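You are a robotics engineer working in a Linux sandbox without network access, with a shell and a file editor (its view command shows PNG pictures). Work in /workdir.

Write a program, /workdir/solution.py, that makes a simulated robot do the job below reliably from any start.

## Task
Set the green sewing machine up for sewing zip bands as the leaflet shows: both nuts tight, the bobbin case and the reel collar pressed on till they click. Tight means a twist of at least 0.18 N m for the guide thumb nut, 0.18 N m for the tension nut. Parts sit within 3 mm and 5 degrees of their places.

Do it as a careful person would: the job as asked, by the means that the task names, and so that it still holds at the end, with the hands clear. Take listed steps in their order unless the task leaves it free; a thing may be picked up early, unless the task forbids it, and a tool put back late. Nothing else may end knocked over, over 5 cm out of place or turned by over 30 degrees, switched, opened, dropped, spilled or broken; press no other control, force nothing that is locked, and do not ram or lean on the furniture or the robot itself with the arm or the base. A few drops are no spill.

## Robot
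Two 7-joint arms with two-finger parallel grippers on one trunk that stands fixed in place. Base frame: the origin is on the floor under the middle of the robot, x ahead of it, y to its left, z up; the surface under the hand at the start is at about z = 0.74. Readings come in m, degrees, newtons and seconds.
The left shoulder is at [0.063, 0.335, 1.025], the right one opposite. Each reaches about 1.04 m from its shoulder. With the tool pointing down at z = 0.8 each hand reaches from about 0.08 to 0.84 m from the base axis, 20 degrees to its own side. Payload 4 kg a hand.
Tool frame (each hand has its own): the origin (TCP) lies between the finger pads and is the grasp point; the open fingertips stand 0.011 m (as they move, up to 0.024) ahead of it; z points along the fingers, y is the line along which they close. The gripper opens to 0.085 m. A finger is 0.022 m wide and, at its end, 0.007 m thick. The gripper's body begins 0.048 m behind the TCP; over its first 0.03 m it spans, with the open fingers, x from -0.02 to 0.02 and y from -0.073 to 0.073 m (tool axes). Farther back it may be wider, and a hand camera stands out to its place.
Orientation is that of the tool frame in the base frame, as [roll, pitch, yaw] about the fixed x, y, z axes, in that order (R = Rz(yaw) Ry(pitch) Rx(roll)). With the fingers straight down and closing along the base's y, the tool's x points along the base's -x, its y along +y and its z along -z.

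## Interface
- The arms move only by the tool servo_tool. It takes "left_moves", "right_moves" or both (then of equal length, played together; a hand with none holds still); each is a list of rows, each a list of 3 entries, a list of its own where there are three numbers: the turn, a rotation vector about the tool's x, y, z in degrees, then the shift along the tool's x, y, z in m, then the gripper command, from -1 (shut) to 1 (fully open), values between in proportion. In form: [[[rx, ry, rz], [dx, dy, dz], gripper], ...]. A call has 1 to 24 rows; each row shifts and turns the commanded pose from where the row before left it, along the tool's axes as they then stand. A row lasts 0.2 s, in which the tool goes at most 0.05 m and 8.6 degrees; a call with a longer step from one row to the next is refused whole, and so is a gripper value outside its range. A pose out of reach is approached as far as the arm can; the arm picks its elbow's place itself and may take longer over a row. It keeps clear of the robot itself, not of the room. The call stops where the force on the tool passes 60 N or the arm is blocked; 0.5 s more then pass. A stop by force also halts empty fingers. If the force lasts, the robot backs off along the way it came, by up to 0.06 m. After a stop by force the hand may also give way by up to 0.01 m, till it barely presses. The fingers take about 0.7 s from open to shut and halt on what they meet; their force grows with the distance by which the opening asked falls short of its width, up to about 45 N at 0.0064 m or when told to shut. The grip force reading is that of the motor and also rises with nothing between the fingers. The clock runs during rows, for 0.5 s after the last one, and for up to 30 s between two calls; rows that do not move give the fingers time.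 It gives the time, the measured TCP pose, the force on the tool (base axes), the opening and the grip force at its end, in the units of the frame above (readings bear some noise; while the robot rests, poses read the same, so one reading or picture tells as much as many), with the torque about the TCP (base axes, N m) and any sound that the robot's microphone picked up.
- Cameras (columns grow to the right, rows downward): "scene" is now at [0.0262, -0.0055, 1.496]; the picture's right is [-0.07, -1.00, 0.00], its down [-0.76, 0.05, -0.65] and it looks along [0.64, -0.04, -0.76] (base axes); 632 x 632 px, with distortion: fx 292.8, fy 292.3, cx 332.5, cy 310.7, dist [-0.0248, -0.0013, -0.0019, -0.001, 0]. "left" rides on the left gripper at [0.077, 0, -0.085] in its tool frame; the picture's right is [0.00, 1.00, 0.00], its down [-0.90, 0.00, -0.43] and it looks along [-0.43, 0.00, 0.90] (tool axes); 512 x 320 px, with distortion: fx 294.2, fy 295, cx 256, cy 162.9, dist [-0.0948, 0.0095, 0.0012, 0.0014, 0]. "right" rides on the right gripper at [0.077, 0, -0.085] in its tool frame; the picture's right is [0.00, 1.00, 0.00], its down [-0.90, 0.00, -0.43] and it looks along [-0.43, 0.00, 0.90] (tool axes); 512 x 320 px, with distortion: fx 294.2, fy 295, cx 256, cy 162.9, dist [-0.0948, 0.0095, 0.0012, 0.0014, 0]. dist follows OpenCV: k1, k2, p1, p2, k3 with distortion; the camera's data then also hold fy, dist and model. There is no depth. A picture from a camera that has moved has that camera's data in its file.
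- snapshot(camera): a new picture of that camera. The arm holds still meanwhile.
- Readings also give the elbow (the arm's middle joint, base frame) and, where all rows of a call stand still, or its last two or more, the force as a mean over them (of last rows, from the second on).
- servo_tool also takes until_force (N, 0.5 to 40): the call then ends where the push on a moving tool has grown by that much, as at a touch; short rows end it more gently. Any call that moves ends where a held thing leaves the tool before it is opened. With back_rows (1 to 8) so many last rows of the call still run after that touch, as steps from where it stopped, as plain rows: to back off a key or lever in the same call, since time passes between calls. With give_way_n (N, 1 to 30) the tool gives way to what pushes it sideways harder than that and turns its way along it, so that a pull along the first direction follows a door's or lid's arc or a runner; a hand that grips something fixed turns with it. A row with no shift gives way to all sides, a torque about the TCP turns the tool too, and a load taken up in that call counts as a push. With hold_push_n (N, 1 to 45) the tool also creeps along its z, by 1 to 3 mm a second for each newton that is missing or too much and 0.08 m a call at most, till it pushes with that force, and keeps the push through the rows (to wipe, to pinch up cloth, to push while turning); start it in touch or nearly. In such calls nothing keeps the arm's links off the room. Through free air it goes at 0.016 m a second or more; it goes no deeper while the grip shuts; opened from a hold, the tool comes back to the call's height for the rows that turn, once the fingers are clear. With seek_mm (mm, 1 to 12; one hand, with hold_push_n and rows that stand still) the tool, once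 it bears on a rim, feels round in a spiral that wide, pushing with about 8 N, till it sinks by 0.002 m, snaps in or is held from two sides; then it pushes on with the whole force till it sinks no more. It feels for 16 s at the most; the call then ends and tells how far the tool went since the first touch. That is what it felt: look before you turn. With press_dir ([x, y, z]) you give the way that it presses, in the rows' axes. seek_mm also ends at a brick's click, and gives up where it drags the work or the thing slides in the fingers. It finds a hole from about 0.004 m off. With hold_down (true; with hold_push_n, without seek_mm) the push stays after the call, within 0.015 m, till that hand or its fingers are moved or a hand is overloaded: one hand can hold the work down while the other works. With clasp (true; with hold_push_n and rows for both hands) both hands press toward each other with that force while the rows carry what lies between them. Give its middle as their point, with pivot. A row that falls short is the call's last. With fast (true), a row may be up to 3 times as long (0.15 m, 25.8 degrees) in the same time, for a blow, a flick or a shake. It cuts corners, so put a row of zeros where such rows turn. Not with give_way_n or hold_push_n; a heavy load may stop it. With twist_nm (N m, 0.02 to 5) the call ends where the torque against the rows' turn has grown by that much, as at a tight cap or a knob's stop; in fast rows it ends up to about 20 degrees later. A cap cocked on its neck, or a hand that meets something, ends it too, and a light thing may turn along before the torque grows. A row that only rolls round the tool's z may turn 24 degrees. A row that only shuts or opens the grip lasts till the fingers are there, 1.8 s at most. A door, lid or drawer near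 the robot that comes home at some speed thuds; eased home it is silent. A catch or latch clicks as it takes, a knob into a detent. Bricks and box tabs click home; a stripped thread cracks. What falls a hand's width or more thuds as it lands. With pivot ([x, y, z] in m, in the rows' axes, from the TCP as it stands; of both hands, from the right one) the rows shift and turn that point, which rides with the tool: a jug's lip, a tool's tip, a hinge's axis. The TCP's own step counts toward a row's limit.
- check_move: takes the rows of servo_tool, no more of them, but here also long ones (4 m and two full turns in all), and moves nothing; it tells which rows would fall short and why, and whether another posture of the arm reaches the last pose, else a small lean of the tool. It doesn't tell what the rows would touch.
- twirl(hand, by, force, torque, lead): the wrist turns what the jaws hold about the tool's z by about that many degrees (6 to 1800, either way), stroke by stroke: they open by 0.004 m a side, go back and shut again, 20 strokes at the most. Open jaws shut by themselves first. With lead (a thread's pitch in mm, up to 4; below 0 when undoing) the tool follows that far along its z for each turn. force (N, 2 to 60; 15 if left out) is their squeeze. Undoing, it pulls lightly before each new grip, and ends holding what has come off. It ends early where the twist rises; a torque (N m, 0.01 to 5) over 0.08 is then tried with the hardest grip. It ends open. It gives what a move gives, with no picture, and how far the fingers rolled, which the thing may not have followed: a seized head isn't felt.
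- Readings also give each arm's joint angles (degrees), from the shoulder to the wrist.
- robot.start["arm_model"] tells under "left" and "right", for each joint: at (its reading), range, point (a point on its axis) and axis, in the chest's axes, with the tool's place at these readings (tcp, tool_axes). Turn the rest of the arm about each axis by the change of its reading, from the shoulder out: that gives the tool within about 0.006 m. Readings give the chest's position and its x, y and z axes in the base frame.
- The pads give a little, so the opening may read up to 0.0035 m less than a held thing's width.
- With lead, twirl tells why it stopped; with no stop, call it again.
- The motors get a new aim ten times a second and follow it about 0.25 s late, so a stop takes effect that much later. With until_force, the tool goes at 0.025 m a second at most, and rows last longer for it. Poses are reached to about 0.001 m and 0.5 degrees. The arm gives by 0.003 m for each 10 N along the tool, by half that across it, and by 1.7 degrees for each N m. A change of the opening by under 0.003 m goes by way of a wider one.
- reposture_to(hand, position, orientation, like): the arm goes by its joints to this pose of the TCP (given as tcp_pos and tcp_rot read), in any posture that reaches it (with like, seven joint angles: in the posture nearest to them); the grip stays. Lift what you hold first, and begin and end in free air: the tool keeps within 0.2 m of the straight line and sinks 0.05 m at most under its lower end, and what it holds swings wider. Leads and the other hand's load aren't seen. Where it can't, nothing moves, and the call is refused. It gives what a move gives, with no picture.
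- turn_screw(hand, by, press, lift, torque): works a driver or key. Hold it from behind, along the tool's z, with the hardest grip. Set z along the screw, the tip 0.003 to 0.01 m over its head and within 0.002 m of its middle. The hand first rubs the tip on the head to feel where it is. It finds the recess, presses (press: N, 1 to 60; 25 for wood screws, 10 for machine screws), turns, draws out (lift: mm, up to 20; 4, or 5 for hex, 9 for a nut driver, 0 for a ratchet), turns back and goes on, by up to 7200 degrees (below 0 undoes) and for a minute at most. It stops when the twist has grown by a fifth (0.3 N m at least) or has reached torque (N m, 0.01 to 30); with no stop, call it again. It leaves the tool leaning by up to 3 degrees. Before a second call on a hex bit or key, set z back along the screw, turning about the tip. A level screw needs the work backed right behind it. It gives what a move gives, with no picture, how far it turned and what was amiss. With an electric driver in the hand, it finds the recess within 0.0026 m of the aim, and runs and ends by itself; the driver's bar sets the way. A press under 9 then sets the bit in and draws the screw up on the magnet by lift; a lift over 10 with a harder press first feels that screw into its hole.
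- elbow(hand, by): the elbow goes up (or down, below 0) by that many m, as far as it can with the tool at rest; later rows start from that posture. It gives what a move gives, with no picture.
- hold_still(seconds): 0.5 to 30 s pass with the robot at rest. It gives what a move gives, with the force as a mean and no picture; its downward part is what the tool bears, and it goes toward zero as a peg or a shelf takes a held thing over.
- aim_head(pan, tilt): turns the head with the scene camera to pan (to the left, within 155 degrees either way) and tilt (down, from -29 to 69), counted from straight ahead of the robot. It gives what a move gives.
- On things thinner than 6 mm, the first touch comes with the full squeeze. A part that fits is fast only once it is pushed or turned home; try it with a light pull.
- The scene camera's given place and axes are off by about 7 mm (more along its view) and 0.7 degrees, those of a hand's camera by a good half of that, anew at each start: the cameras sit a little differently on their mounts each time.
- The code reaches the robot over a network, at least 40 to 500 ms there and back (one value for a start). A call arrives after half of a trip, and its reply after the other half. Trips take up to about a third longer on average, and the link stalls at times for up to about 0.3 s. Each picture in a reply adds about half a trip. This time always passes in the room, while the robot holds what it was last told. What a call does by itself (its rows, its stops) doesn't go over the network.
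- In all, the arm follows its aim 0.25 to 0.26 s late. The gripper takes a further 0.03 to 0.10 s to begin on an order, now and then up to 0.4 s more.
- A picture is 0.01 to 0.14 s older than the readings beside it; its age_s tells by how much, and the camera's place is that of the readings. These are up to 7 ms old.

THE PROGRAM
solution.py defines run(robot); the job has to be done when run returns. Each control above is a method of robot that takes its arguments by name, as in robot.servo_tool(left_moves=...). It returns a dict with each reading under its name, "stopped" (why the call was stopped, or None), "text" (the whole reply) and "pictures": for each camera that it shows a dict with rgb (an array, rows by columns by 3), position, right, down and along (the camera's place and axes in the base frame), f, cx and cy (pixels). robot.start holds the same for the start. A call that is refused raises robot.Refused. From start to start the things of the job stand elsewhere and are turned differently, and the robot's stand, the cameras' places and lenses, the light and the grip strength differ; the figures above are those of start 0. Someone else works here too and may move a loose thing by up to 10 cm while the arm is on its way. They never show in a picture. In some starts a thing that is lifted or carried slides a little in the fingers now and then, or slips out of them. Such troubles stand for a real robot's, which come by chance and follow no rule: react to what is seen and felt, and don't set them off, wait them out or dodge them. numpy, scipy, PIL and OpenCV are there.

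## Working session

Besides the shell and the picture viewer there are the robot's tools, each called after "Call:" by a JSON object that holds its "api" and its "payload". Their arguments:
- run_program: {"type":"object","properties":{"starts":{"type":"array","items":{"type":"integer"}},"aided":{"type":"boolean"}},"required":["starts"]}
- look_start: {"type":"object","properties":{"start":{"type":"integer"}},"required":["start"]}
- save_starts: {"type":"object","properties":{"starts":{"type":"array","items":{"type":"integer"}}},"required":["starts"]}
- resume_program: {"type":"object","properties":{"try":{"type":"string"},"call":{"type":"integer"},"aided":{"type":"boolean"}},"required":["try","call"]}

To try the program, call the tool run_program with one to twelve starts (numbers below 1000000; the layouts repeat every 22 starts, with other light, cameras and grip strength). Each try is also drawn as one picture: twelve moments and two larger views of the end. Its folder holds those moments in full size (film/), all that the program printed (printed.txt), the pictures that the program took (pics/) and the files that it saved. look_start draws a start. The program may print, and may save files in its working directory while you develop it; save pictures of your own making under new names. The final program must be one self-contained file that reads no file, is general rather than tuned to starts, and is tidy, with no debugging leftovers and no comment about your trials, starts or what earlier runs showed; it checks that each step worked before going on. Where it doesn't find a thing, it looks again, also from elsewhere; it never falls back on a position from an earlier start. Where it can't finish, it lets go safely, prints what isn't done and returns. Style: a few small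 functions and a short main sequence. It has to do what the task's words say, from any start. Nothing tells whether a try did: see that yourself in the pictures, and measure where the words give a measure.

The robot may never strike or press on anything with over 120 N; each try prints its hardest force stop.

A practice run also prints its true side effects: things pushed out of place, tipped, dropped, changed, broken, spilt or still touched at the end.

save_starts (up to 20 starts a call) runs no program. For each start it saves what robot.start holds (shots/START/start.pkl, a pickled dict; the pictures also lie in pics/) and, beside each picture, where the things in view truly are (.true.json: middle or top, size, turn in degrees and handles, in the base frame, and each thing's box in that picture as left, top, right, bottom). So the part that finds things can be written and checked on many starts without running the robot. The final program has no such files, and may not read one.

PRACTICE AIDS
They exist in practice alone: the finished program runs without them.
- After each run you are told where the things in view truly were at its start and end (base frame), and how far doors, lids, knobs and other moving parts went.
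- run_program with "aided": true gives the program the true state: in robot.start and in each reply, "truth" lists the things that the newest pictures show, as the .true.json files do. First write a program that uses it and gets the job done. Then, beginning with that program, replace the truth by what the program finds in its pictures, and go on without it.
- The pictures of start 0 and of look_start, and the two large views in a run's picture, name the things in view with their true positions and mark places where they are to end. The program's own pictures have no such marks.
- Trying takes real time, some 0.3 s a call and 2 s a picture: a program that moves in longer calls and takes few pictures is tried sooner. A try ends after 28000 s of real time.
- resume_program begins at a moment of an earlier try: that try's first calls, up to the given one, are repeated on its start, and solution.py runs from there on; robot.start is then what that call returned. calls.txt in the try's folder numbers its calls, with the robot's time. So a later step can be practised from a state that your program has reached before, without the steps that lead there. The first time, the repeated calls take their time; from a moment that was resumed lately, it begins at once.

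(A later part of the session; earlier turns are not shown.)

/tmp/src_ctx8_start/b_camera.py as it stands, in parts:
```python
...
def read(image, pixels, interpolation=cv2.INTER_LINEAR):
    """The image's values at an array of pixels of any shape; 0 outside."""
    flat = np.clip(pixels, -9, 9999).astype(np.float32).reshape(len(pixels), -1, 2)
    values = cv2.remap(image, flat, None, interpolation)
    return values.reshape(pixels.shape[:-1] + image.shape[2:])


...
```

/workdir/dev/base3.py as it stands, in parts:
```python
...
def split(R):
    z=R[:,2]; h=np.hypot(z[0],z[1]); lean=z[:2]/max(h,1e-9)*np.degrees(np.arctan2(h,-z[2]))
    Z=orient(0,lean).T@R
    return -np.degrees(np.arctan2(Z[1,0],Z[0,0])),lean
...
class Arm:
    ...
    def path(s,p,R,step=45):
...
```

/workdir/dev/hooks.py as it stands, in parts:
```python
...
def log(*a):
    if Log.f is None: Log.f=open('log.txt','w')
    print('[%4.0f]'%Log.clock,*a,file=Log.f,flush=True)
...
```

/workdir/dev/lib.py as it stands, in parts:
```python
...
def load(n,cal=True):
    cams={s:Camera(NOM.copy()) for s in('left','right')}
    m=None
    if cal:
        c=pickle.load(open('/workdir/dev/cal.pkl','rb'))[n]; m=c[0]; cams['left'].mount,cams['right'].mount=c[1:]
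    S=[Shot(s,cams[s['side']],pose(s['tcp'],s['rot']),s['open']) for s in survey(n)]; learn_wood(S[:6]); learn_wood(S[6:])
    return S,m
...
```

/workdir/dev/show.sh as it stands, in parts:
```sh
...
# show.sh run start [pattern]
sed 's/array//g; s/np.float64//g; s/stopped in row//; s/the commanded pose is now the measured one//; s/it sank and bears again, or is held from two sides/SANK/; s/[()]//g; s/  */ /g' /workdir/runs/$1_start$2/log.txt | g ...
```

Call:
{"api": "run_program", "payload": {"starts": [46,32,38,22,26,29,30,31,36,39,40,43], "aided": true}}

```text
start 46: the program ran to its end; ended at 2515 s after 1030 calls; force stops 0; side effects: none; picture: runs/043_start46/film.png
truly, at the start (base frame, m): large bobbin middle [0.577, 0.415, 0.761], turned -90.0 degrees; bay cover plate middle [0.468, 0.425, 0.747], turned 3.0 degrees; zip guide middle [0.622, -0.21, 0.757], turned -151.0 degrees; tension disc middle [0.488, -0.329, 0.759], turned -98.0 degrees; tension disc middle [0.479, -0.397, 0.759], turned -98.0 degrees; tension spring middle [0.59, 0.482, 0.749], turned 46.0 degrees; cone dish middle [0.626, -0.353, 0.761], turned -98.0 degrees; small thread cone middle [0.488, -0.177, 0.791], turned -130.0 degrees; zip reel middle [0.71, 0.524, 0.755], turned -20.0 degrees; bobbin case middle [0.516, 0.027, 0.746], turned 30.0 degrees; tension nut middle [0.498, 0.327, 0.748], turned 108.0 degrees
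truly, at the end (base frame, m): bay cover plate middle [0.642, 0.148, 0.78], turned -91.0 degrees; zip guide middle [0.578, 0.054, 0.783], turned -90.0 degrees; tension disc middle [0.652, 0.015, 0.961], turned 69.0 degrees; tension spring middle [0.652, 0.015, 0.974], turned 91.0 degrees; cone dish middle [0.657, -0.201, 0.761], turned -59.0 degrees; small thread cone middle [0.657, -0.201, 0.811], turned 86.0 degrees; zip reel middle [0.603, 0.243, 0.769], turned 47.0 degrees; guide thumb nut middle [0.577, 0.016, 0.789], turned -56.0 degrees; tension nut middle [0.652, 0.015, 0.991], turned 5.0 degrees; reel collar middle [0.602, 0.242, 0.791], turned -34.0 degrees; scrap tray middle [0.617, 0.67, 0.752], turned -90.0 degrees; parts block middle [0.553, -0.373, 0.748], turned -98.0 degrees; folded yellow t-shirt middle [0.489, -0.875, 0.771], turned -89.0 degrees; parts block middle [0.647, 0.382, 0.748], turned -90.0 degrees; folded yellow t-shirt middle [0.492, -0.87, 0.75], turned -91.0 degrees

start 32: the program ran to its end; ended at 1687 s after 818 calls; force stops 0; side effects: none; picture: runs/043_start32/film.png
truly, at the start (base frame, m): large bobbin middle [0.556, 0.308, 0.761], turned -93.0 degrees; bay cover plate middle [0.728, 0.282, 0.755], turned 4.0 degrees; tension disc middle [0.574, -0.437, 0.759], turned -100.0 degrees; tension disc middle [0.563, -0.504, 0.759], turned -100.0 degrees; tension spring middle [0.577, 0.361, 0.749], turned 89.0 degrees; cone dish middle [0.712, -0.465, 0.761], turned -100.0 degrees; small thread cone middle [0.417, -0.361, 0.791], turned 49.0 degrees; zip reel middle [0.784, -0.024, 0.755], turned 177.0 degrees; bobbin case middle [0.435, 0.182, 0.746], turned -145.0 degrees; guide thumb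 nut middle [0.6, -0.383, 0.748], turned 159.0 degrees; tension nut middle [0.336, 0.26, 0.748], turned -7.0 degrees; reel collar middle [0.445, -0.077, 0.746], turned -80.0 degrees
truly, at the end (base frame, m): bay cover plate middle [0.592, 0.048, 0.78], turned -90.0 degrees; zip guide middle [0.526, -0.047, 0.783], turned -90.0 degrees; tension disc middle [0.601, -0.085, 0.961], turned -38.0 degrees; tension disc middle [0.601, -0.085, 0.954], turned -76.0 degrees; tension spring middle [0.602, -0.085, 0.974], turned -39.0 degrees; cone dish middle [0.608, -0.302, 0.761], turned -58.0 degrees; small thread cone middle [0.606, -0.302, 0.811], turned 31.0 degrees; zip reel middle [0.552, 0.143, 0.769], turned -71.0 degrees; guide thumb nut middle [0.527, -0.084, 0.789], turned 33.0 degrees; tension nut middle [0.602, -0.085, 0.991], turned 125.0 degrees; reel collar middle [0.552, 0.142, 0.791], turned -17.0 degrees; scrap tray middle [0.567, 0.57, 0.752], turned -90.0 degrees; seat spring middle [0.587, 0.775, 0.821], turned -90.0 degrees; parts block middle [0.638, -0.483, 0.748], turned -100.0 degrees

start 38: the program ran to its end; ended at 2165 s after 985 calls; force stops 0; side effects: none; picture: runs/043_start38/film.png
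truly, at the start (base frame, m): large bobbin middle [0.54, 0.348, 0.761], turned -104.0 degrees; bay cover plate middle [0.677, 0.385, 0.752], turned -179.0 degrees; zip guide middle [0.827, -0.457, 0.747], turned -172.0 degrees; tension disc middle [0.51, -0.443, 0.759], turned -99.0 degrees; tension disc middle [0.499, -0.51, 0.759], turned -99.0 degrees; tension spring middle [0.485, 0.271, 0.757], turned -54.0 degrees; cone dish middle [0.647, -0.47, 0.761], turned -99.0 degrees; small thread cone middle [0.745, -0.207, 0.791], turned 35.0 degrees; zip reel middle [0.828, -0.086, 0.755], turned -58.0 degrees; bobbin case middle [0.534, 0.23, 0.75], turned -162.0 degrees; tension nut middle [0.426, 0.053, 0.748], turned 42.0 degrees; reel collar middle [0.654, 0.123, 0.756], turned 61.0 degrees
truly, at the end (base frame, m): bay cover plate middle [0.592, 0.048, 0.78], turned -90.0 degrees; zip guide middle [0.526, -0.046, 0.783], turned -90.0 degrees; tension disc middle [0.602, -0.086, 0.954], turned 148.0 degrees; tension disc middle [0.602, -0.086, 0.961], turned -57.0 degrees; tension spring middle [0.602, -0.086, 0.974], turned 151.0 degrees; cone dish middle [0.607, -0.302, 0.761], turned -37.0 degrees; small thread cone middle [0.607, -0.303, 0.811], turned 53.0 degrees; zip reel middle [0.553, 0.143, 0.769], turned 48.0 degrees; guide thumb nut middle [0.527, -0.084, 0.789], turned 101.0 degrees; tension nut middle [0.602, -0.085, 0.991], turned 180.0 degrees; reel collar middle [0.552, 0.142, 0.791], turned 28.0 degrees; brass thumb nut middle [0.587, 0.775, 0.86], turned -90.0 degrees; scrap tray middle [0.567, 0.57, 0.752], turned -90.0 degrees; parts block middle [0.573, -0.489, 0.748], turned -99.0 degrees; seat spring middle [0.587, 0.775, 0.821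], turned -90.0 degrees; mounting bar middle [0.587, 0.86, 0.862], turned -90.0 degrees

start 22: the program ran to its end; ended at 1731 s after 899 calls; force stops 0; side effects: none; picture: runs/043_start22/film.png
truly, at the start (base frame, m): large bobbin middle [0.466, 0.312, 0.761], turned -93.0 degrees; bay cover plate middle [0.629, 0.423, 0.747], turned -84.0 degrees; zip guide middle [0.826, -0.108, 0.747], turned -148.0 degrees; tension disc middle [0.512, -0.429, 0.759], turned -104.0 degrees; tension disc middle [0.496, -0.495, 0.759], turned -104.0 degrees; tension spring middle [0.524, 0.368, 0.749], turned 91.0 degrees; cone dish middle [0.647, -0.468, 0.761], turned -104.0 degrees; small thread cone middle [0.791, -0.473, 0.791], turned 84.0 degrees; zip reel middle [0.73, 0.063, 0.755], turned -177.0 degrees; bobbin case middle [0.472, 0.14, 0.746], turned -14.0 degrees; guide thumb nut middle [0.527, -0.29, 0.758], turned 103.0 degrees; tension nut middle [0.453, 0.086, 0.748], turned 75.0 degrees; reel collar middle [0.546, 0.22, 0.754], turned -20.0 degrees; parts block middle [0.534, 0.275, 0.748], turned -93.0 degrees
truly, at the end (base frame, m): bay cover plate middle [0.592, 0.049, 0.78], turned -90.0 degrees; zip guide middle [0.526, -0.046, 0.783], turned -90.0 degrees; tension disc middle [0.603, -0.085, 0.954], turned -157.0 degrees; tension disc middle [0.602, -0.085, 0.961], turned -116.0 degrees; tension spring middle [0.602, -0.086, 0.974], turned -36.0 degrees; cone dish middle [0.607, -0.302, 0.761], turned -40.0 degrees; small thread cone middle [0.606, -0.302, 0.811], turned 136.0 degrees; zip reel middle [0.552, 0.143, 0.769], turned -119.0 degrees; guide thumb nut middle [0.527, -0.084, 0.789], turned -4.0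 degrees; tension nut middle [0.602, -0.085, 0.991], turned -146.0 degrees; reel collar middle [0.552, 0.142, 0.791], turned 128.0 degrees; brass thumb nut middle [0.587, 0.775, 0.86], turned -90.0 degrees; scrap tray middle [0.567, 0.57, 0.752], turned -90.0 degrees; parts block middle [0.572, -0.48, 0.748], turned -104.0 degrees; seat spring middle [0.587, 0.775, 0.821], turned -90.0 degrees; mounting bar middle [0.587, 0.86, 0.862], turned -90.0 degrees

start 26: the program ran to its end; ended at 1517 s after 806 calls; force stops 0; side effects: none; picture: runs/043_start26/film.png
truly, at the start (base frame, m): large bobbin middle [0.577, 0.365, 0.761], turned -90.0 degrees; bay cover plate middle [0.474, 0.27, 0.747], turned -41.0 degrees; zip guide middle [0.411, -0.321, 0.747], turned 132.0 degrees; tension disc middle [0.577, -0.357, 0.759], turned -90.0 degrees; tension disc middle [0.577, -0.425, 0.759], turned -90.0 degrees; tension spring middle [0.675, 0.21, 0.759], turned 167.0 degrees; cone dish middle [0.717, -0.362, 0.761], turned -90.0 degrees; small thread cone middle [0.905, -0.317, 0.791], turned -55.0 degrees; zip reel middle [0.78, 0.075, 0.755], turned 18.0 degrees; bobbin case middle [0.709, 0.43, 0.746], turned -88.0 degrees; guide thumb nut middle [0.469, -0.072, 0.748], turned 146.0 degrees; tension nut middle [0.748, 0.339, 0.756], turned 92.0 degrees; reel collar middle [0.788, 0.243, 0.746], turned -29.0 degrees
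truly, at the end (base frame, m): bay cover plate middle [0.642, 0.098, 0.78], turned -90.0 degrees; zip guide middle [0.576, 0.003, 0.783], turned -90.0 degrees; tension disc middle [0.653, -0.035, 0.954], turned -136.0 degrees; tension disc middle [0.652, -0.035, 0.961], turned -129.0 degrees; tension spring middle [0.651, -0.035, 0.974], turned -57.0 degrees; cone dish middle [0.657, -0.252, 0.761], turned -23.0 degrees; small thread cone middle [0.657, -0.251, 0.811], turned 16.0 degrees; zip reel middle [0.601, 0.191, 0.769], turned 117.0 degrees; guide thumb nut middle [0.577, -0.034, 0.789], turned -11.0 degrees; tension nut middle [0.652, -0.035, 0.991], turned 41.0 degrees; reel collar middle [0.602, 0.192, 0.791], turned 158.0 degrees; scrap tray middle [0.617, 0.62, 0.752], turned -90.0 degrees; seat spring middle [0.637, 0.825, 0.821], turned -90.0 degrees; parts block middle [0.647, -0.392, 0.748], turned -90.0 degrees

start 29: the program ran to its end; ended at 1600 s after 819 calls; force stops 0; side effects: none; picture: runs/043_start29/film.png
truly, at the start (base frame, m): large bobbin middle [0.554, 0.317, 0.761], turned -94.0 degrees; bay cover plate middle [0.73, 0.303, 0.755], turned -30.0 degrees; zip guide middle [0.512, -0.314, 0.757], turned 93.0 degrees; tension disc middle [0.501, -0.421, 0.759], turned -93.0 degrees; tension disc middle [0.497, -0.488, 0.759], turned -93.0 degrees; tension spring middle [0.485, 0.38, 0.749], turned -79.0 degrees; cone dish middle [0.64, -0.433, 0.761], turned -93.0 degrees; small thread cone middle [0.785, -0.316, 0.791], turned -132.0 degrees; zip reel middle [0.773, -0.061, 0.755], turned 144.0 degrees; bobbin case middle [0.739, 0.073, 0.746], turned -162.0 degrees; guide thumb nut middle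 [0.796, -0.475, 0.748], turned -170.0 degrees; tension nut middle [0.402, 0.243, 0.748], turned 133.0 degrees; reel collar middle [0.624, 0.12, 0.756], turned 87.0 degrees
truly, at the end (base frame, m): bay cover plate middle [0.592, 0.048, 0.78], turned -90.0 degrees; zip guide middle [0.528, -0.046, 0.783], turned -90.0 degrees; tension disc middle [0.602, -0.085, 0.961], turned 103.0 degrees; cone dish middle [0.607, -0.303, 0.761], turned -37.0 degrees; small thread cone middle [0.607, -0.301, 0.811], turned -100.0 degrees; zip reel middle [0.551, 0.141, 0.769], turned 61.0 degrees; guide thumb nut middle [0.527, -0.084, 0.789], turned -138.0 degrees; tension nut middle [0.602, -0.085, 0.991], turned -90.0 degrees; reel collar middle [0.552, 0.142, 0.791], turned 44.0 degrees; brass thumb nut middle [0.587, 0.775, 0.86], turned -90.0 degrees; scrap tray middle [0.567, 0.57, 0.752], turned -90.0 degrees; seat spring middle [0.587, 0.775, 0.821], turned -90.0 degrees; parts block middle [0.569, -0.459, 0.748], turned -93.0 degrees; mounting bar middle [0.587, 0.86, 0.862], turned -90.0 degrees

start 30: the program ran to its end; ended at 1587 s after 837 calls; force stops 0; side effects: none; picture: runs/043_start30/film.png
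truly, at the start (base frame, m): large bobbin middle [0.507, 0.299, 0.761], turned -90.0 degrees; bay cover plate middle [0.699, 0.32, 0.753], turned 37.0 degrees; zip guide middle [0.726, -0.325, 0.747], turned -99.0 degrees; tension disc middle [0.452, -0.407, 0.759], turned -101.0 degrees; tension disc middle [0.438, -0.474, 0.759], turned -101.0 degrees; tension spring middle [0.474, 0.378, 0.749], turned 8.0 degrees; cone dish middle [0.588, -0.44, 0.761], turned -101.0 degrees; small thread cone middle [0.771, -0.066, 0.791], turned 50.0 degrees; bobbin case middle [0.428, -0.01, 0.746], turned -124.0 degrees; guide thumb nut middle [0.547, -0.299, 0.758], turned 158.0 degrees; tension nut middle [0.643, 0.402, 0.748], turned -21.0 degrees; reel collar middle [0.427, 0.352, 0.746], turned 66.0 degrees; parts block middle [0.577, 0.266, 0.748], turned -90.0 degrees
truly, at the end (base frame, m): bay cover plate middle [0.593, 0.047, 0.782], turned -90.0 degrees; zip guide middle [0.528, -0.046, 0.783], turned -90.0 degrees; tension disc middle [0.601, -0.086, 0.954], turned -163.0 degrees; tension disc middle [0.602, -0.086, 0.961], turned 167.0 degrees; tension spring middle [0.601, -0.085, 0.974], turned 65.0 degrees; cone dish middle [0.607, -0.301, 0.761], turned -55.0 degrees; small thread cone middle [0.606, -0.302, 0.811], turned 76.0 degrees; zip reel middle [0.553, 0.142, 0.769], turned 73.0 degrees; guide thumb nut middle [0.527, -0.084, 0.789], turned -171.0 degrees; tension nut middle [0.602, -0.085, 0.991], turned -117.0 degrees; reel collar middle [0.552, 0.142, 0.791], turned 124.0 degrees; brass thumb nut middle [0.587, 0.775, 0.86], turned -90.0 degrees; parts block middle [0.513, -0.455, 0.748], turned -101.0 degrees; scrap tray middle [0.567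, 0.57, 0.752], turned -90.0 degrees; seat spring middle [0.587, 0.775, 0.821], turned -90.0 degrees; mounting bar middle [0.587, 0.86, 0.862], turned -90.0 degrees

start 31: the program ran to its end; ended at 1443 s after 759 calls; force stops 0; side effects: none; picture: runs/043_start31/film.png
truly, at the start (base frame, m): large bobbin middle [0.491, 0.424, 0.761], turned -83.0 degrees; bay cover plate middle [0.731, 0.347, 0.747], turned 92.0 degrees; tension disc middle [0.527, -0.307, 0.759], turned -90.0 degrees; tension disc middle [0.527, -0.375, 0.759], turned -90.0 degrees; tension spring middle [0.453, 0.233, 0.749], turned -108.0 degrees; cone dish middle [0.667, -0.312, 0.761], turned -90.0 degrees; small thread cone middle [0.536, -0.493, 0.791], turned 33.0 degrees; bobbin case middle [0.505, 0.305, 0.746], turned 148.0 degrees; guide thumb nut middle [0.405, -0.306, 0.748], turned -18.0 degrees; tension nut middle [0.729, 0.182, 0.748], turned -103.0 degrees; reel collar middle [0.594, 0.424, 0.754], turned 172.0 degrees; parts block middle [0.565, 0.4, 0.748], turned -83.0 degrees; parts block middle [0.597, -0.342, 0.748], turned -90.0 degrees
truly, at the end (base frame, m): bay cover plate middle [0.591, 0.148, 0.78], turned -90.0 degrees; zip guide middle [0.527, 0.054, 0.783], turned -90.0 degrees; tension disc middle [0.602, 0.015, 0.954], turned -167.0 degrees; tension disc middle [0.601, 0.015, 0.961], turned -162.0 degrees; cone dish middle [0.606, -0.202, 0.761], turned -39.0 degrees; small thread cone middle [0.606, -0.201, 0.811], turned -69.0 degrees; zip reel middle [0.552, 0.241, 0.769], turned -78.0 degrees; guide thumb nut middle [0.527, 0.016, 0.789], turned 151.0 degrees; tension nut middle [0.602, 0.015, 0.991], turned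 123.0 degrees; reel collar middle [0.552, 0.242, 0.791], turned -138.0 degrees; scrap tray middle [0.567, 0.67, 0.752], turned -90.0 degrees; parts block middle [0.565, 0.4, 0.748], turned -83.0 degrees; folded yellow t-shirt middle [0.439, -0.875, 0.771], turned -89.0 degrees; parts block middle [0.597, -0.342, 0.748], turned -90.0 degrees; seat spring middle [0.587, 0.875, 0.821], turned -90.0 degrees; folded yellow t-shirt middle [0.442, -0.871, 0.75], turned -91.0 degrees

start 36: the program ran to its end; ended at 1832 s after 847 calls; force stops 0; side effects: none; picture: runs/043_start36/film.png
truly, at the start (base frame, m): large bobbin middle [0.537, 0.463, 0.761], turned -94.0 degrees; bay cover plate middle [0.718, 0.411, 0.754], turned -83.0 degrees; zip guide middle [0.808, -0.077, 0.747], turned -55.0 degrees; tension disc middle [0.595, -0.264, 0.759], turned -107.0 degrees; tension disc middle [0.574, -0.329, 0.759], turned -107.0 degrees; tension spring middle [0.756, 0.312, 0.749], turned -112.0 degrees; cone dish middle [0.727, -0.311, 0.761], turned -107.0 degrees; small thread cone middle [0.805, 0.056, 0.791], turned 99.0 degrees; zip reel middle [0.605, 0.548, 0.755], turned -91.0 degrees; bobbin case middle [0.632, 0.444, 0.754], turned -82.0 degrees; guide thumb nut middle [0.376, -0.253, 0.748], turned 104.0 degrees; tension nut middle [0.625, 0.273, 0.758], turned 171.0 degrees; reel collar middle [0.413, 0.431, 0.746], turned 169.0 degrees
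truly, at the end (base frame, m): bay cover plate middle [0.592, 0.198, 0.78], turned -90.0 degrees; zip guide middle [0.528, 0.104, 0.783], turned -90.0 degrees; tension disc middle [0.601, 0.065, 0.961], turned 2.0 degrees; cone dish middle [0.606, -0.152, 0.761], turned -38.0 degrees; small thread cone middle [0.607, -0.152, 0.811], turned -162.0 degrees; zip reel middle [0.553, 0.292, 0.769], turned 170.0 degrees; guide thumb nut middle [0.527, 0.066, 0.789], turned -51.0 degrees; tension nut middle [0.602, 0.065, 0.991], turned 163.0 degrees; reel collar middle [0.552, 0.292, 0.791], turned 119.0 degrees; scrap tray middle [0.567, 0.72, 0.752], turned -90.0 degrees; folded yellow t-shirt middle [0.439, -0.825, 0.771], turned -89.0 degrees; parts block middle [0.604, 0.425, 0.748], turned -94.0 degrees; folded yellow t-shirt middle [0.442, -0.821, 0.75], turned -91.0 degrees

start 39: the program ran to its end; ended at 1600 s after 848 calls; force stops 0; side effects: none; picture: runs/043_start39/film.png
truly, at the start (base frame, m): large bobbin middle [0.532, 0.369, 0.761], turned -88.0 degrees; bay cover plate middle [0.717, 0.405, 0.754], turned -132.0 degrees; zip guide middle [0.572, -0.467, 0.753], turned -171.0 degrees; tension disc middle [0.405, -0.436, 0.759], turned -57.0 degrees; tension disc middle [0.442, -0.493, 0.759], turned -57.0 degrees; tension spring middle [0.674, 0.262, 0.749], turned -111.0 degrees; cone dish middle [0.526, -0.365, 0.761], turned -57.0 degrees; small thread cone middle [0.793, -0.241, 0.791], turned 62.0 degrees; zip reel middle [0.753, 0.046, 0.755], turned 38.0 degrees; bobbin case middle [0.573, 0.462, 0.746], turned -175.0 degrees; guide thumb nut middle [0.522, -0.245, 0.758], turned -124.0 degrees; tension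 nut middle [0.631, 0.184, 0.758], turned -179.0 degrees; reel collar middle [0.624, 0.363, 0.754], turned -68.0 degrees
truly, at the end (base frame, m): bay cover plate middle [0.591, 0.097, 0.78], turned -90.0 degrees; zip guide middle [0.527, 0.005, 0.783], turned -90.0 degrees; tension disc middle [0.601, -0.035, 0.961], turned 140.0 degrees; cone dish middle [0.607, -0.252, 0.761], turned -30.0 degrees; small thread cone middle [0.606, -0.252, 0.811], turned 96.0 degrees; zip reel middle [0.553, 0.192, 0.769], turned -45.0 degrees; guide thumb nut middle [0.527, -0.034, 0.789], turned 118.0 degrees; tension nut middle [0.602, -0.035, 0.991], turned 99.0 degrees; reel collar middle [0.552, 0.192, 0.791], turned 159.0 degrees; parts block middle [0.483, -0.428, 0.748], turned -57.0 degrees; scrap tray middle [0.567, 0.62, 0.752], turned -90.0 degrees; seat spring middle [0.587, 0.825, 0.821], turned -90.0 degrees; parts block middle [0.603, 0.338, 0.748], turned -88.0 degrees; mounting bar middle [0.587, 0.91, 0.862], turned -90.0 degrees

start 40: the program ran to its end; ended at 1616 s after 876 calls; force stops 0; side effects: none; picture: runs/043_start40/film.png
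truly, at the start (base frame, m): large bobbin middle [0.515, 0.248, 0.761], turned -87.0 degrees; bay cover plate middle [0.381, 0.277, 0.747], turned -88.0 degrees; zip guide middle [0.577, -0.579, 0.755], turned -33.0 degrees; tension disc middle [0.493, -0.441, 0.759], turned -123.0 degrees; tension disc middle [0.456, -0.499, 0.759], turned -123.0 degrees; tension spring middle [0.546, 0.11, 0.763], turned 150.0 degrees; cone dish middle [0.608, -0.521, 0.761], turned -123.0 degrees; small thread cone middle [0.858, -0.236, 0.791], turned 32.0 degrees; zip reel middle [0.452, -0.134, 0.755], turned 91.0 degrees; bobbin case middle [0.442, 0.085, 0.746], turned 52.0 degrees; guide thumb nut middle [0.824, -0.438, 0.748], turned -14.0 degrees; tension nut middle [0.725, 0.335, 0.748], turned 45.0 degrees; reel collar middle [0.565, 0.393, 0.746], turned 104.0 degrees; parts block middle [0.587, 0.218, 0.748], turned -87.0 degrees
truly, at the end (base frame, m): bay cover plate middle [0.592, -0.002, 0.78], turned -90.0 degrees; zip guide middle [0.526, -0.095, 0.783], turned -90.0 degrees; tension disc middle [0.601, -0.134, 0.954], turned -110.0 degrees; tension disc middle [0.602, -0.135, 0.961], turned 121.0 degrees; tension spring middle [0.601, -0.135, 0.974], turned 96.0 degrees; cone dish middle [0.606, -0.352, 0.761], turned -98.0 degrees; small thread cone middle [0.606, -0.351, 0.811], turned 116.0 degrees; zip reel middle [0.552, 0.093, 0.769], turned -5.0 degrees; guide thumb nut middle [0.527, -0.134, 0.789], turned -2.0 degrees; tension nut middle [0.602, -0.135, 0.991], turned -29.0 degrees; reel collar middle [0.552, 0.092, 0.791], turned -21.0 degrees; seat spring middle [0.587, 0.725, 0.821], turned -90.0 degrees; parts block middle [0.533, -0.509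, 0.748], turned -123.0 degrees; scrap tray middle [0.567, 0.52, 0.752], turned -90.0 degrees; mounting bar middle [0.587, 0.81, 0.862], turned -90.0 degrees; sprung seat middle [0.587, 0.81, 0.804], turned -90.0 degrees

start 43: the program ran to its end; ended at 1566 s after 793 calls; force stops 0; side effects: none; picture: runs/043_start43/film.png
truly, at the start (base frame, m): large bobbin middle [0.532, 0.407, 0.761], turned -88.0 degrees; bay cover plate middle [0.474, 0.323, 0.753], turned 116.0 degrees; zip guide middle [0.433, -0.365, 0.747], turned -9.0 degrees; tension disc middle [0.551, -0.306, 0.759], turned -85.0 degrees; tension disc middle [0.558, -0.374, 0.759], turned -85.0 degrees; tension spring middle [0.596, 0.145, 0.767], turned 40.0 degrees; cone dish middle [0.691, -0.298, 0.761], turned -85.0 degrees; bobbin case middle [0.483, 0.222, 0.753], turned -36.0 degrees; guide thumb nut middle [0.698, -0.467, 0.748], turned 137.0 degrees; tension nut middle [0.509, 0.468, 0.748], turned 68.0 degrees; reel collar middle [0.705, 0.233, 0.746], turned -49.0 degrees
truly, at the end (base frame, m): bay cover plate middle [0.591, 0.147, 0.78], turned -90.0 degrees; zip guide middle [0.527, 0.054, 0.783], turned -90.0 degrees; tension disc middle [0.602, 0.016, 0.954], turned 70.0 degrees; tension disc middle [0.601, 0.015, 0.961], turned -131.0 degrees; tension spring middle [0.602, 0.015, 0.974], turned -43.0 degrees; cone dish middle [0.606, -0.201, 0.761], turned -31.0 degrees; small thread cone middle [0.607, -0.202, 0.811], turned 76.0 degrees; zip reel middle [0.552, 0.243, 0.769], turned 0.0 degrees; guide thumb nut middle [0.527, 0.016, 0.789], turned -117.0 degrees; tension nut middle [0.602, 0.015, 0.991], turned 94.0 degrees; reel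 collar middle [0.552, 0.242, 0.791], turned -24.0 degrees; scrap tray middle [0.567, 0.67, 0.752], turned -90.0 degrees; parts block middle [0.603, 0.376, 0.748], turned -88.0 degrees; folded yellow t-shirt middle [0.439, -0.875, 0.771], turned -89.0 degrees; seat spring middle [0.587, 0.875, 0.821], turned -90.0 degrees; folded yellow t-shirt middle [0.442, -0.871, 0.75], turned -91.0 degrees
```

```bash
cd /workdir; grep -h "cover" -A8 runs/043_start30/log.txt | grep -v "REACH\|STOCK" | cut -c1-190 | head -50; for d in runs/043_start*; do echo "== $d"; grep "TROUBLE\|sought\|dab\|in the way\|lowered 8\|Traceback" $d/log.txt | sed 's/the commanded pose is now the measured one//' | cut -c1-130; done
```

```text
[ 258] inspect bay cover plate [698. 320. 746.] -> (array([698.5, 320. , 746.1]), 8, 'sure 0.73', 'shots', 30, 'true', (array([-0.5, -0.1, -0.2]), 7, np.float64(-0.2)))
[ 258] MOVE set_down bay cover plate left w 35.4 lean 0 tilt 8 [693, 313, 775, 217, -8, 0] 16 1.5 0.0 -> [412, 0, 768, 0, 0, 0] 10 0.1 0.0
[ 266] hover bay cover plate support 0.68 [-0.9 -0.4 -0. ]
[ 273] gripped off [-0.8 -0.   0.4] opening 0.6 [ 0.3 -0.2  0.1]
[ 306] inspect bay cover plate [400.  -2. 740.] -> (array([400.2,  -1.5, 740. ]), 0, 'sure 0.85', 'shots', 33, 'true', (array([-0.2, -0.5, -0.1]), 0, np.float64(-0.0)))
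[ 306] MOVE fit bay cover plate left w 35.4 lean -12 tilt 0 [413, -2, 770, 180, -12, 0] 16 0.0 0.0 -> [592, 61, 803, 270, 0, -12] 10 0.0 0.0
[ 320] hover bay cover plate support 0.72 [-0.9 -0.9 -0. ]
[ 327] gripped off [-1.   0.1 -0.3] opening 0.5 [ 0.1 -0.2  0.1]
[ 340] in hand bay cover plate shot 36 support 0.42 [-0.8  0.1 -0.1] tilt 2.6 true (array([0.4, 0.5, 0.1]), 0, np.float64(-0.3))
[ 343] lowered 3 short 2.5 [ 0.2  0.5 -0.6] 
[ 344] lowered 3 short 1.7 [ 0.6  0.6 -1.4] 
[ 345] lowered 8 short 0.8 [-0.7  0.4  0.2] 
[ 350] seated bay cover plate support 0.39 [0.9 0.2 1.6] tilt 0.5  true (array([ 1. , -1. ,  1.9]), 3, np.float64(-0.0))
[ 364] inspect zip guide [ 726. -324.  740.] -> (array([ 725.6, -324.4,  740. ]), 0, 'sure 0.66', 'shots', 38, 'true', (array([ 0.4, -0.3,  0.1]), 0, np.float64(0.0)))
[ 364] MOVE set_down zip guide right w 37.2 lean 0 tilt 0 [731, -291, 769, 171, 0, 0] 16 0.0 0.0 -> [404, 24, 769, 135, 0, 0] 10 0.0 0.0
[ 374] hover zip guide support 0.68 [ 0.1  0.1 -0. ]
[ 381] gripped off [ 0.1  0.6 -0.3] opening -1.1 [-0.1 -0.1 -0.1]
[ 423] inspect zip guide [380.   1. 740.] -> (array([379.8,   1.1, 740. ]), 0, 'sure 0.68', 'shots', 41, 'true', (array([0.4, 0.1, 0.1]), 0, np.float64(-0.0)))
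[ 423] MOVE fit zip guide right w 37.2 lean -25 tilt 0 [401, 28, 772, 315, 18, -18] 16 0.0 0.0 -> [523, -12, 808, 360, 25, 0] 10 4.3 0.0
[ 444] hover zip guide support 0.61 [ 0.8 -0.6  0. ]
== runs/043_start22
[ 287] lowered 8 short 2.7 [-0.5 -0.6 -0.7] 
[ 305] sought short 2.3 [-0.   9.3] None 
[ 309] lowered 8 short 2.3 [ 1.5 -0.6  1. ] 
[ 327] sought short 1.5 [ 0.4 15.5] None 
[ 330] lowered 8 short 1.5 [-0.7 -0.3  0.8] 
[ 349] sought short 1.7 [-0.4 21.3] None 
[ 352] lowered 8 short 1.7 [-0.8  1.   0.9] 
[ 370] sought short 1.6 [ 0.2 27.1] None 
[ 370] TROUBLE bay cover plate it does not go onto its seat
[ 431] lowered 8 short 3.1 [-0.6 -0.3  0.7] 
[ 443] sought short -0.2 [0.3 0.1] stopped in row 3 (left hand): it sank and bears again, or is held from two sides;  
[ 650] lowered 8 short 0.3 [2.  1.  0.5] 
[1096] lowered 8 short 43.3 [0.  0.1 0.2] 
[1101] sought short -0.1 [0.8 0.3] stopped in row 3 (right hand): it sank and bears again, or is held from two sides;  
[1504] TROUBLE cone dish it slipped out of the fingers
[1700] in the way at 0.6876990811788346 [-0.4  0.2 -0.3] [ 0.3  0.1 -0.2]
== runs/043_start26
[ 343] lowered 8 short 2.9 [-0.7  0.  -0.9] 
[ 361] sought short -1.6 [-0.5  3.1] None 
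== runs/043_start29
[1153] lowered 8 short 5.4 [0.2 0.4 0.5] 
[1158] sought short -0.4 [0.8 0.2] stopped in row 3 (right hand): it sank and bears again, or is held from two sides;  
== runs/043_start30
[ 345] lowered 8 short 0.8 [-0.7  0.4  0.2] 
[ 532] lowered 8 short 0.1 [ 1.  -0.2  1.5] 
[1084] lowered 8 short 5.0 [-0.7  0.1  0.7] 
[1104] sought short -3.4 [2.5 0.5] None 
[1517] lowered 8 short 0.1 [ 0.5 -0.6  1.3] 
== runs/043_start31
== runs/043_start32
== runs/043_start36
[ 474] TROUBLE zip guide it slipped out of the fingers
[1655] TROUBLE zip reel it slipped out of the fingers
[1694] TROUBLE zip reel it is no longer where it was seen
== runs/043_start38
[ 485] lowered 8 short 1.0 [0.  0.7 0.8] 
[ 543] TROUBLE zip guide it slipped out of the fingers
[1229] TROUBLE tension disc it slipped out of the fingers
[1286] TROUBLE tension disc the fingers have no proper hold of it
[1396] TROUBLE tension disc it slipped out of the fingers
[2088] lowered 8 short -0.1 [-1.   0.3  0.4] 
== runs/043_start39
[ 370] lowered 8 short 1.6 [-0.6  0.2 -1.1] 
[ 380] sought short -1.0 [-0.6 -0.7] stopped in row 3 (left hand): it sank and bears again, or is held from two sides;  
[1060] in the way at 1.1937699215071689 [0.9 0.9 1.4] [ 0.5  0.1 -0.2]
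[1061] in the way at 1.1937699215071689 [-0.3  0.2  1.3] [-0.1 -0.3  0. ]
[1064] TROUBLE tension spring something is in the way of the fingers
[1090] in the way at 0.8937698968702534 [-0.1 -0.6  1.3] [0.1 0.1 0. ]
== runs/043_start40
[ 258] lowered 8 short 0.9 [0.3 0.6 0.3] popsnap
[ 292] TROUBLE bay cover plate the fingers have no proper hold of it
[ 364] lowered 8 short 3.0 [-0.3  0.2  0. ] 
[ 382] sought short -1.4 [ 0.2 -1.6] None 
[ 516] lowered 8 short 7.8 [-0.9  0.   0.3] 
[ 519] sought short -0.1 [ 1.3 -0.1] stopped in row 3 (right hand): it sank and bears again, or is held from two sides;  
== runs/043_start43
[ 370] TROUBLE bay cover plate it slipped out of the fingers
[ 489] lowered 8 short 2.3 [ 0.4 -0.2 -0.9] 
[ 508] sought short -0.4 [-0.2 -1.2] None 
== runs/043_start46
[ 384] lowered 8 short 2.5 [ 0.1  0.1 -0.7] 
[ 403] sought short -0.7 [ 0.2 -0.7] None 
[2433] TROUBLE reel collar it slipped out of the fingers
```

```bash
cd /workdir && cat runs/04[3]_start*/log.txt runs/037_start*/log.txt runs/034_start*/log.txt | grep "seated" | sed 's/np.float64//; s/array//' | awk '{ $1=""; print }' | sed 's/^ *[0-9]*\] //; s/^ *//' | sort | awk '{k=$2$3; if(k!=p) print ""; p=k; print}' | grep "bay cover\|bobbin case" | cut -c1-130
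```

```text
seated bay cover plate support 0.39 [0.9 0.2 1.6] tilt 0.5 true (([ 1. , -1. , 1.9]), 3, (-0.0))
seated bay cover plate support 0.57 [-0.1 -0. 1.4] tilt 0.4 true (([ 0.2, -0.3, -0.1]), 0, (-0.0))
seated bay cover plate support 0.60 [ 0.7 -0.6 1.4] tilt 0.4 true (([ 0.2, 0. , -0.1]), 0, (-0.0))
seated bay cover plate support 0.63 [-0.5 0. 0.2] tilt 0.6 true (([ 0.1, 0.1, -0.2]), 0, (0.0))
seated bay cover plate support 0.63 [0.1 0.1 0.5] tilt 1.0 true (([-0.9, -0. , -0.1]), 0, (0.0))
seated bay cover plate support 0.66 [ 0.2 -0. 0.7] tilt 0.7 true (([ 0.2, 0.1, -0.1]), 0, (-0.0))
seated bay cover plate support 0.66 [0. 0.1 0.6] tilt 0.8 true (([-0.8, 1. , -0.2]), 0, (-0.0))
seated bay cover plate support 0.67 [0.3 0.3 0.5] tilt 0.7 true (([ 0.2, 1. , -0.1]), 0, (-0.0))
seated bay cover plate support 0.67 [0.5 0.1 1. ] tilt 0.8 true (([-0.8, 0.7, -0.1]), 0, (-0.0))
seated bay cover plate support 0.68 [-0.1 -0.2 0.7] tilt 0.8 true (([-0.9, -0.9, -0.1]), 0, (0.0))
seated bay cover plate support 0.68 [0.2 0. 0.3] tilt 0.7 true (([ 0.1, 0.7, -0.1]), 0, (-0.1))
seated bay cover plate support 0.68 [0.3 0.3 0.5] tilt 0.5 true (([ 0. , -0.1, -0.1]), 0, (0.0))
seated bay cover plate support 0.69 [-0. -0.1 -0.2] tilt 0.7 true (([-0. , 0.1, -0.1]), 0, (0.0))
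seated bay cover plate support 0.69 [0.9 0.1 0.6] tilt 0.6 true (([ 0.2, 0.9, -0.1]), 0, (-0.0))
seated bay cover plate support 0.70 [ 0.4 -0. 0.3] tilt 0.7 true (([ 0.1, 0.2, -0.2]), 0, (-0.0))
seated bay cover plate support 0.70 [0.8 0.1 1.3] tilt 0.6 true (([ 0.1, -0.3, -0.1]), 0, (1.0))
seated bay cover plate support 0.71 [ 0.8 -0.7 0.9] tilt 0.4 true (([ 0.1, -0.2, -0.1]), 0, (-0.1))
seated bay cover plate support 0.72 [ 1. -0.2 0.1] tilt 0.6 true (([ 0.9, 0.8, -0.1]), 0, (-0.0))
seated bay cover plate support 0.72 [-0.1 -0.2 0.8] tilt 0.9 true (([-0.7, -0.9, -0.1]), 0, (0.0))
seated bay cover plate support 0.72 [-0.4 -0. -0.2] tilt 1.2 true (([-0. , -0.1, -0.1]), 0, (0.0))
seated bay cover plate support 0.72 [0.9 0. 0.5] tilt 0.4 true (([ 1.3, -0.1, -0.1]), 0, (-0.0))
seated bay cover plate support 0.72 [0.9 0.1 0.3] tilt 0.7 true (([ 0. , 0. , -0.1]), 0, (-0.0))
seated bay cover plate support 0.73 [-0.2 0.1 0.4] tilt 0.7 true (([-0. , 0.7, -0.2]), 0, (-0.0))
seated bay cover plate support 0.74 [-0.4 0.1 0.3] tilt 0.6 true (([ 0.2, 0.2, -0.1]), 0, (-1.0))
seated bay cover plate support 0.75 [-0.3 0.2 0.8] tilt 0.8 true (([-0.8, -0.3, -0.1]), 0, (-0.0))
seated bay cover plate support 0.75 [0.2 0. 0.8] tilt 0.6 true (([ 0.1, -0.2, -0.1]), 0, (-1.1))
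seated bay cover plate support 0.76 [ 0. -0.3 0.3] tilt 0.4 true (([ 0.1, -0.3, -0.1]), 0, (-0.0))
seated bay cover plate support 0.76 [1. 0. 0.7] tilt 0.5 true (([ 0.1, 0.1, -0.1]), 0, (0.0))
seated bay cover plate support 0.77 [ 0.6 -0.1 0.2] tilt 0.4 true (([ 0.1, -0.4, -0.1]), 0, (-0.0))
seated bay cover plate support 0.78 [ 1. -0.7 0.4] tilt 0.7 true (([ 0.9, -0. , -0.2]), 0, (-0.0))
seated bay cover plate support 0.79 [-0.1 0. 1.1] tilt 0.5 true (([-0.7, -1.1, -0.1]), 0, (-0.0))
seated bay cover plate support 0.83 [ 0.3 -0.1 0.5] tilt 0.6 true (([ 0. , 0.1, -0.1]), 0, (1.0))
seated bobbin case support 0.41 [ 0.4 -0.8 0.3] tilt 1.4 snap true (([0.2, 0. , 0.1]), 0, None)
seated bobbin case support 0.47 [ 0.2 -1. 0.4] tilt 0.4 snap true (([ 0.1, -0.3, 0.1]), 0, None)
seated bobbin case support 0.49 [ 0.8 -1.2 -0.5] tilt 1.1 snappop true (([ 1.2, -0.3, -0.9]), 0, None)
seated bobbin case support 0.54 [ 0. -0.7 -0.6] tilt 1.3 snap true (([ 0.1, -0.3, 0.1]), 0, None)
seated bobbin case support 0.54 [-0.2 -0.7 0.1] tilt 1.3 snap true (([ 0.1, -0.2, 0.1]), 0, None)
seated bobbin case support 0.56 [ 0.3 -0.4 -1.2] tilt 1.0 snap true (([0.1, 0.1, 0. ]), 0, None)
seated bobbin case support 0.56 [ 0.8 -0.1 -0.8] tilt 0.9 snap true (([ 0.2, -0. , 0.1]), 0, None)
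seated bobbin case support 0.58 [-0.5 -0.4 -0.2] tilt 1.6 snap true (([0.2, 0.2, 0.1]), 0, None)
seated bobbin case support 0.61 [ 0.4 -0.5 -0.2] tilt 0.6 snap true (([ 0.3, -0.1, 0.1]), 0, None)
seated bobbin case support 0.61 [ 0.7 -0.3 -0.6] tilt 0.9 snap true (([ 0.2, -0.3, 0.1]), 0, None)
seated bobbin case support 0.63 [ 0.4 -1. -0.1] tilt 1.7 snap true (([ 0.3, -0.1, 0.1]), 0, None)
seated bobbin case support 0.63 [-0.1 -0.6 -0.4] tilt 1.6 snap true (([0.2, 0.1, 0.1]), 0, None)
seated bobbin case support 0.64 [ 0.3 -0.5 -0.8] tilt 1.3 snap true (([ 0.2, -0.3, 0.1]), 0, None)
seated bobbin case support 0.64 [-0.2 -0.8 -0.3] tilt 1.8 snap true (([ 0. , -0. , 0.1]), 0, None)
seated bobbin case support 0.65 [ 0. -0.6 -0.3] tilt 1.5 snap true (([0.1, 0.1, 0.1]), 0, None)
seated bobbin case support 0.66 [ 0.3 -0.2 -0.5] tilt 0.8 snap true (([-0. , -0.3, 0. ]), 0, None)
seated bobbin case support 0.66 [ 0.3 -0.2 -1.1] tilt 0.7 snap true (([-0.1, -0.2, 0.1]), 0, None)
seated bobbin case support 0.66 [ 0.6 -0. -0.8] tilt 0.8 snap true (([0.1, 0.1, 0.1]), 0, None)
seated bobbin case support 0.66 [ 0.8 -0.2 -0.6] tilt 0.7 snap true (([ 0.2, -0. , 0. ]), 0, None)
seated bobbin case support 0.66 [-0.5 -0.1 -1. ] tilt 1.3 snap true (([-0. , -0.1, 0.1]), 0, None)
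seated bobbin case support 0.67 [ 0. -0.8 -0.1] tilt 2.1 snap true (([-0.1, -0. , 0. ]), 0, None)
seated bobbin case support 0.67 [ 0.1 0.2 -1.2] tilt 0.7 snap true (([-0. , 0.1, 0.1]), 0, None)
seated bobbin case support 0.67 [ 0.3 -0.7 -0.3] tilt 1.6 snap true (([0. , 0. , 0.1]), 0, None)
seated bobbin case support 0.68 [ 0.1 -0.6 -0.4] tilt 1.7 snap true (([0.1, 0.2, 0. ]), 0, None)
seated bobbin case support 0.69 [ 0. -0.7 -0.3] tilt 1.7 snap true (([0.3, 0.1, 0.1]), 0, None)
seated bobbin case support 0.69 [ 0.3 -0.5 -0.5] tilt 0.6 snap true (([ 0.1, -0.3, 0.1]), 0, None)
seated bobbin case support 0.70 [ 0. -0.4 -0.2] tilt 1.6 snap true (([ 0.2, -0.1, 0.1]), 0, None)
seated bobbin case support 0.70 [-0. -0.4 -0.5] tilt 1.7 snap true (([0. , 0.1, 0.1]), 0, None)
seated bobbin case support 0.72 [ 0.5 0.2 -0.5] tilt 0.5 snap true (([ 0.1, -0. , 0.1]), 0, None)
seated bobbin case support 0.73 [ 0.5 -0. -0.5] tilt 0.6 snap true (([ 0.1, -0.2, 0.1]), 0, None)
seated bobbin case support 0.74 [ 0.6 0.3 -1.1] tilt 0.3 snap true (([ 0.1, -0.4, 0.1]), 0, None)
seated bobbin case support 0.79 [ 0.4 -0.2 -0.6] tilt 0.5 snap true (([ 0. , -0.1, 0.1]), 0, None)
```

```bash
cd /workdir && cat > /tmp/st.py <<'EOF'
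import glob,re,collections,numpy as np
D=collections.defaultdict(list)
for f in glob.glob('runs/043*/log.txt')+glob.glob('runs/037*/log.txt'):
    for l in open(f):
        m=re.search(r'seated (.*) support (\S+) \[(.*?)\] tilt (\S+)',l)
        if m: D[m[1]].append([float(m[2]),*map(float,m[3].split()),float(m[4])])
for k,v in D.items():
    v=np.array(v); print('%-20s'%k,len(v),'support min %.2f med %.2f'%(v[:,0].min(),np.median(v[:,0])),'z %.1f..%.1f'%(v[:,3].min(),v[:,3].max()),'xy max %.1f'%np.hypot(v[:,1],v[:,2]).max(),'tilt max %.1f'%v[:,4].max())
EOF
python /tmp/st.py; grep -h "twists" runs/043*/log.txt | cut -c1-120 | head -70
```

```text
bobbin case          24 support min 0.41 med 0.66 z -1.2..0.3 xy max 1.4 tilt max 1.8
large bobbin         24 support min 0.71 med 0.75 z -0.9..0.9 xy max 0.8 tilt max 1.0
bay cover plate      24 support min 0.39 med 0.70 z -0.2..1.6 xy max 1.0 tilt max 1.2
zip guide            23 support min 0.47 med 0.57 z -0.4..1.4 xy max 1.3 tilt max 1.3
guide thumb nut      23 support min 0.54 med 0.63 z -0.7..1.6 xy max 0.9 tilt max 0.5
tension disc         46 support min 0.50 med 0.64 z -1.1..2.5 xy max 1.4 tilt max 1.2
tension spring       23 support min 0.23 med 0.36 z -0.7..0.7 xy max 0.8 tilt max 0.7
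tension nut          23 support min 0.57 med 0.71 z -0.5..1.5 xy max 1.1 tilt max 0.7
cone dish            23 support min 0.46 med 0.61 z -0.5..1.0 xy max 1.1 tilt max 0.9
small thread cone    23 support min 0.53 med 0.60 z -0.9..1.4 xy max 2.1 tilt max 1.6
zip reel             23 support min 0.65 med 0.74 z -0.8..0.5 xy max 1.6 tilt max 1.3
reel collar          23 support min 0.64 med 0.74 z -0.8..0.9 xy max 1.2 tilt max 1.1
[1044] twists [10  8 18 12 24 24 13 33 31] 9 at 2189 
[1452] twists [ 4 12  7 11  7 17 12 -1  2 15 15 14 18 21 24 24 26 28] 18 at 2211 
[ 791] twists [16 14 10 16 10 24 25 25 23 23 14 25 16  7  9] 15 at 2221 
[ 803] twists [16 10 24 25 25 23 23 14 25 16  7  9 15 12  5 14 19 21 32 25] 23 at 2241 
[1246] twists [9] 1 at 2201 
[1262] twists [ 9 12 12 15 13 20 21 22 29 31] 10 at 2245 
[ 868] twists [ 8 -3  7  5 11 14 11 20  8 26 30 26] 12 at 2201 
[ 880] twists [ 8 -3  7  5 11 14 11 20  8 26 30 26 11  4 17 19 32 34] 18 at 2216 
[1341] twists [13  8  5  8 15  6  9 -8 12 11 20 14 18 20 19 14 28 27 29] 19 at 2215 
[ 832] twists [15 20 37 35] 4 at 2188 
[1314] twists [ 8 12  9 15 21 14 21 19 20 21 22] 11 at 2202 
[1329] twists [ 8 12  9 15 21 14 21 19 20 21 22 10 13  9 12 11 24 28 24 29] 20 at 2225 
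[ 806] twists [ 3  9 16 11  7 21 19 32 30] 9 at 2190 
[1198] twists [12 12 21 12 11 16 20 24 28 31] 10 at 2194 
[1002] twists [32 13 32 27] 4 at 2186 
[1439] twists [ 8 12 11 16 23 20 25 26 22 24 38] 11 at 2195 
[1010] twists [13 16 13 12  7 17 24 23 32 29] 10 at 2191 
[1453] twists [ 7  9  2  4 10 12 11 12 14 16 19] 11 at 2240 
[1476] twists [ 9  2  4 10 12 11 12 14 16 19  9  4  1 16 25 20 17 31 24 28] 21 at 2265 
[1163] twists [2] 1 at 2162 
[1178] twists [ 2 13 15 13 22 25 30 36] 8 at 2182 
[1872] twists [ 8  6 13 13 13 14 23 19 22 20 22 17 22 17 11 13 22 27 31 31] 20 at 2214 
[ 902] twists [ 4 15 11 21 31 20 32] 7 at 2187 
[1360] twists [ 7 11 16 12 16 17 18 18 12 30 27 30] 12 at 2202 
[ 922] twists [21 24 36 48] 4 at 2237 
[1367] twists [21 19 28 28 27 33] 6 at 2191 
[ 914] twists [ 1  5  7 20 18 18 21 17 32 31] 10 at 2187 
[1309] twists [ 9 10 12 11 13 13 17 15 24 24 19 32 36] 13 at 2196 
[1722] twists [13 34 27 34] 4 at 2190 
[2189] twists [13  8  8 13 15 18 26 25 27 18 28 30] 12 at 2188 
```

```bash
cd /workdir && cat > /tmp/nut.py <<'EOF'
import sys; sys.path.insert(0,'/workdir/dev')
import glob,re,pickle,numpy as np
def things(T):
    T=T or []
    return T.get('things',[]) if isinstance(T,dict) else T
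for d in sorted(glob.glob('runs/%s_start*'%sys.argv[1])):
    L=open(d+'/log.txt').read().split('\n')
    for name in ('guide thumb nut','tension nut'):
        I=[i for i,l in enumerate(L) if 'in hand '+name in l]
        if not I: continue
        i=I[-1]; n=int(re.search(r'shot (\d+)',L[i])[1])
        y=[[t['yaw'] for t in things(pickle.load(open(d+'/s%03d.pkl'%k,'rb'))['truth']) if t['name']==name] for k in (n,n+1)]
        tw=[l for l in L[i:i+14] if 'twists' in l][-1]
        v=list(map(int,re.search(r'twists \[(.*?)\]',tw)[1].split()))
        print(d[-7:],name[:7],(y[0][0]-y[1][0])%360 if y[0] and y[1] else y,'last4 %.0f'%np.mean(v[-4:]),tw[tw.index(']',10):])
EOF
python /tmp/nut.py 043; python /tmp/nut.py 037
```

```text
start22 guide t 26.0 last4 25 ] 9 at 2189 
start22 tension 29.0 last4 26 ] 18 at 2211 
start26 guide t 24.0 last4 24 ] 23 at 2241 
start26 tension 28.0 last4 26 ] 10 at 2245 
start29 guide t 24.0 last4 26 ] 18 at 2216 
start29 tension 30.0 last4 24 ] 19 at 2215 
start30 guide t 26.0 last4 27 ] 4 at 2188 
start30 tension 33.0 last4 26 ] 20 at 2225 
start31 guide t 23.0 last4 26 ] 9 at 2190 
start31 tension 25.0 last4 26 ] 10 at 2194 
start32 guide t 25.0 last4 26 ] 4 at 2186 
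start32 tension 30.0 last4 28 ] 11 at 2195 
start36 guide t 25.0 last4 27 ] 10 at 2191 
start36 tension 27.0 last4 25 ] 21 at 2265 
start38 guide t 23.0 last4 28 ] 8 at 2182 
start38 tension 30.0 last4 28 ] 20 at 2214 
start39 guide t 24.0 last4 26 ] 7 at 2187 
start39 tension 28.0 last4 25 ] 12 at 2202 
start40 guide t 32.0 last4 32 ] 4 at 2237 
start40 tension 28.0 last4 29 ] 6 at 2191 
start43 guide t 27.0 last4 25 ] 10 at 2187 
start43 tension 28.0 last4 28 ] 13 at 2196 
start46 guide t 27.0 last4 27 ] 4 at 2190 
start46 tension 30.0 last4 26 ] 12 at 2188 
_start1 guide t 25.0 last4 28 ] 6 at 2189 
_start1 tension 28.0 last4 25 ] 13 at 2200 
start11 guide t 25.0 last4 26 ] 8 at 2205 
start11 tension 29.0 last4 26 ] 13 at 2198 
start13 guide t 24.0 last4 28 ] 8 at 2234 
start13 tension 32.0 last4 28 ] 22 at 2237 
start14 guide t 29.0 last4 27 ] 10 at 2192 
start14 tension 33.0 last4 27 ] 10 at 3041 
start15 guide t 27.0 last4 20 ] 98 at 2651 
start15 tension 28.0 last4 26 ] 12 at 2193 
start17 guide t 31.0 last4 30 ] 19 at 3157 
start17 tension 27.0 last4 26 ] 14 at 2194 
_start3 guide t 32.0 last4 25 ] 11 at 2209 
_start3 tension 32.0 last4 28 ] 10 at 2201 
_start4 guide t 27.0 last4 26 ] 7 at 2202 Traceback (most recent call last):
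  File "/tmp/nut.py", line 13, in <module>
    tw=[l for l in L[i:i+14] if 'twists' in l][-1]
       ~~~~~~~~~~~~~~~~~~~~~~~~~~~~~~~~~~~~~~~^^^^
IndexError: list index out of range
```

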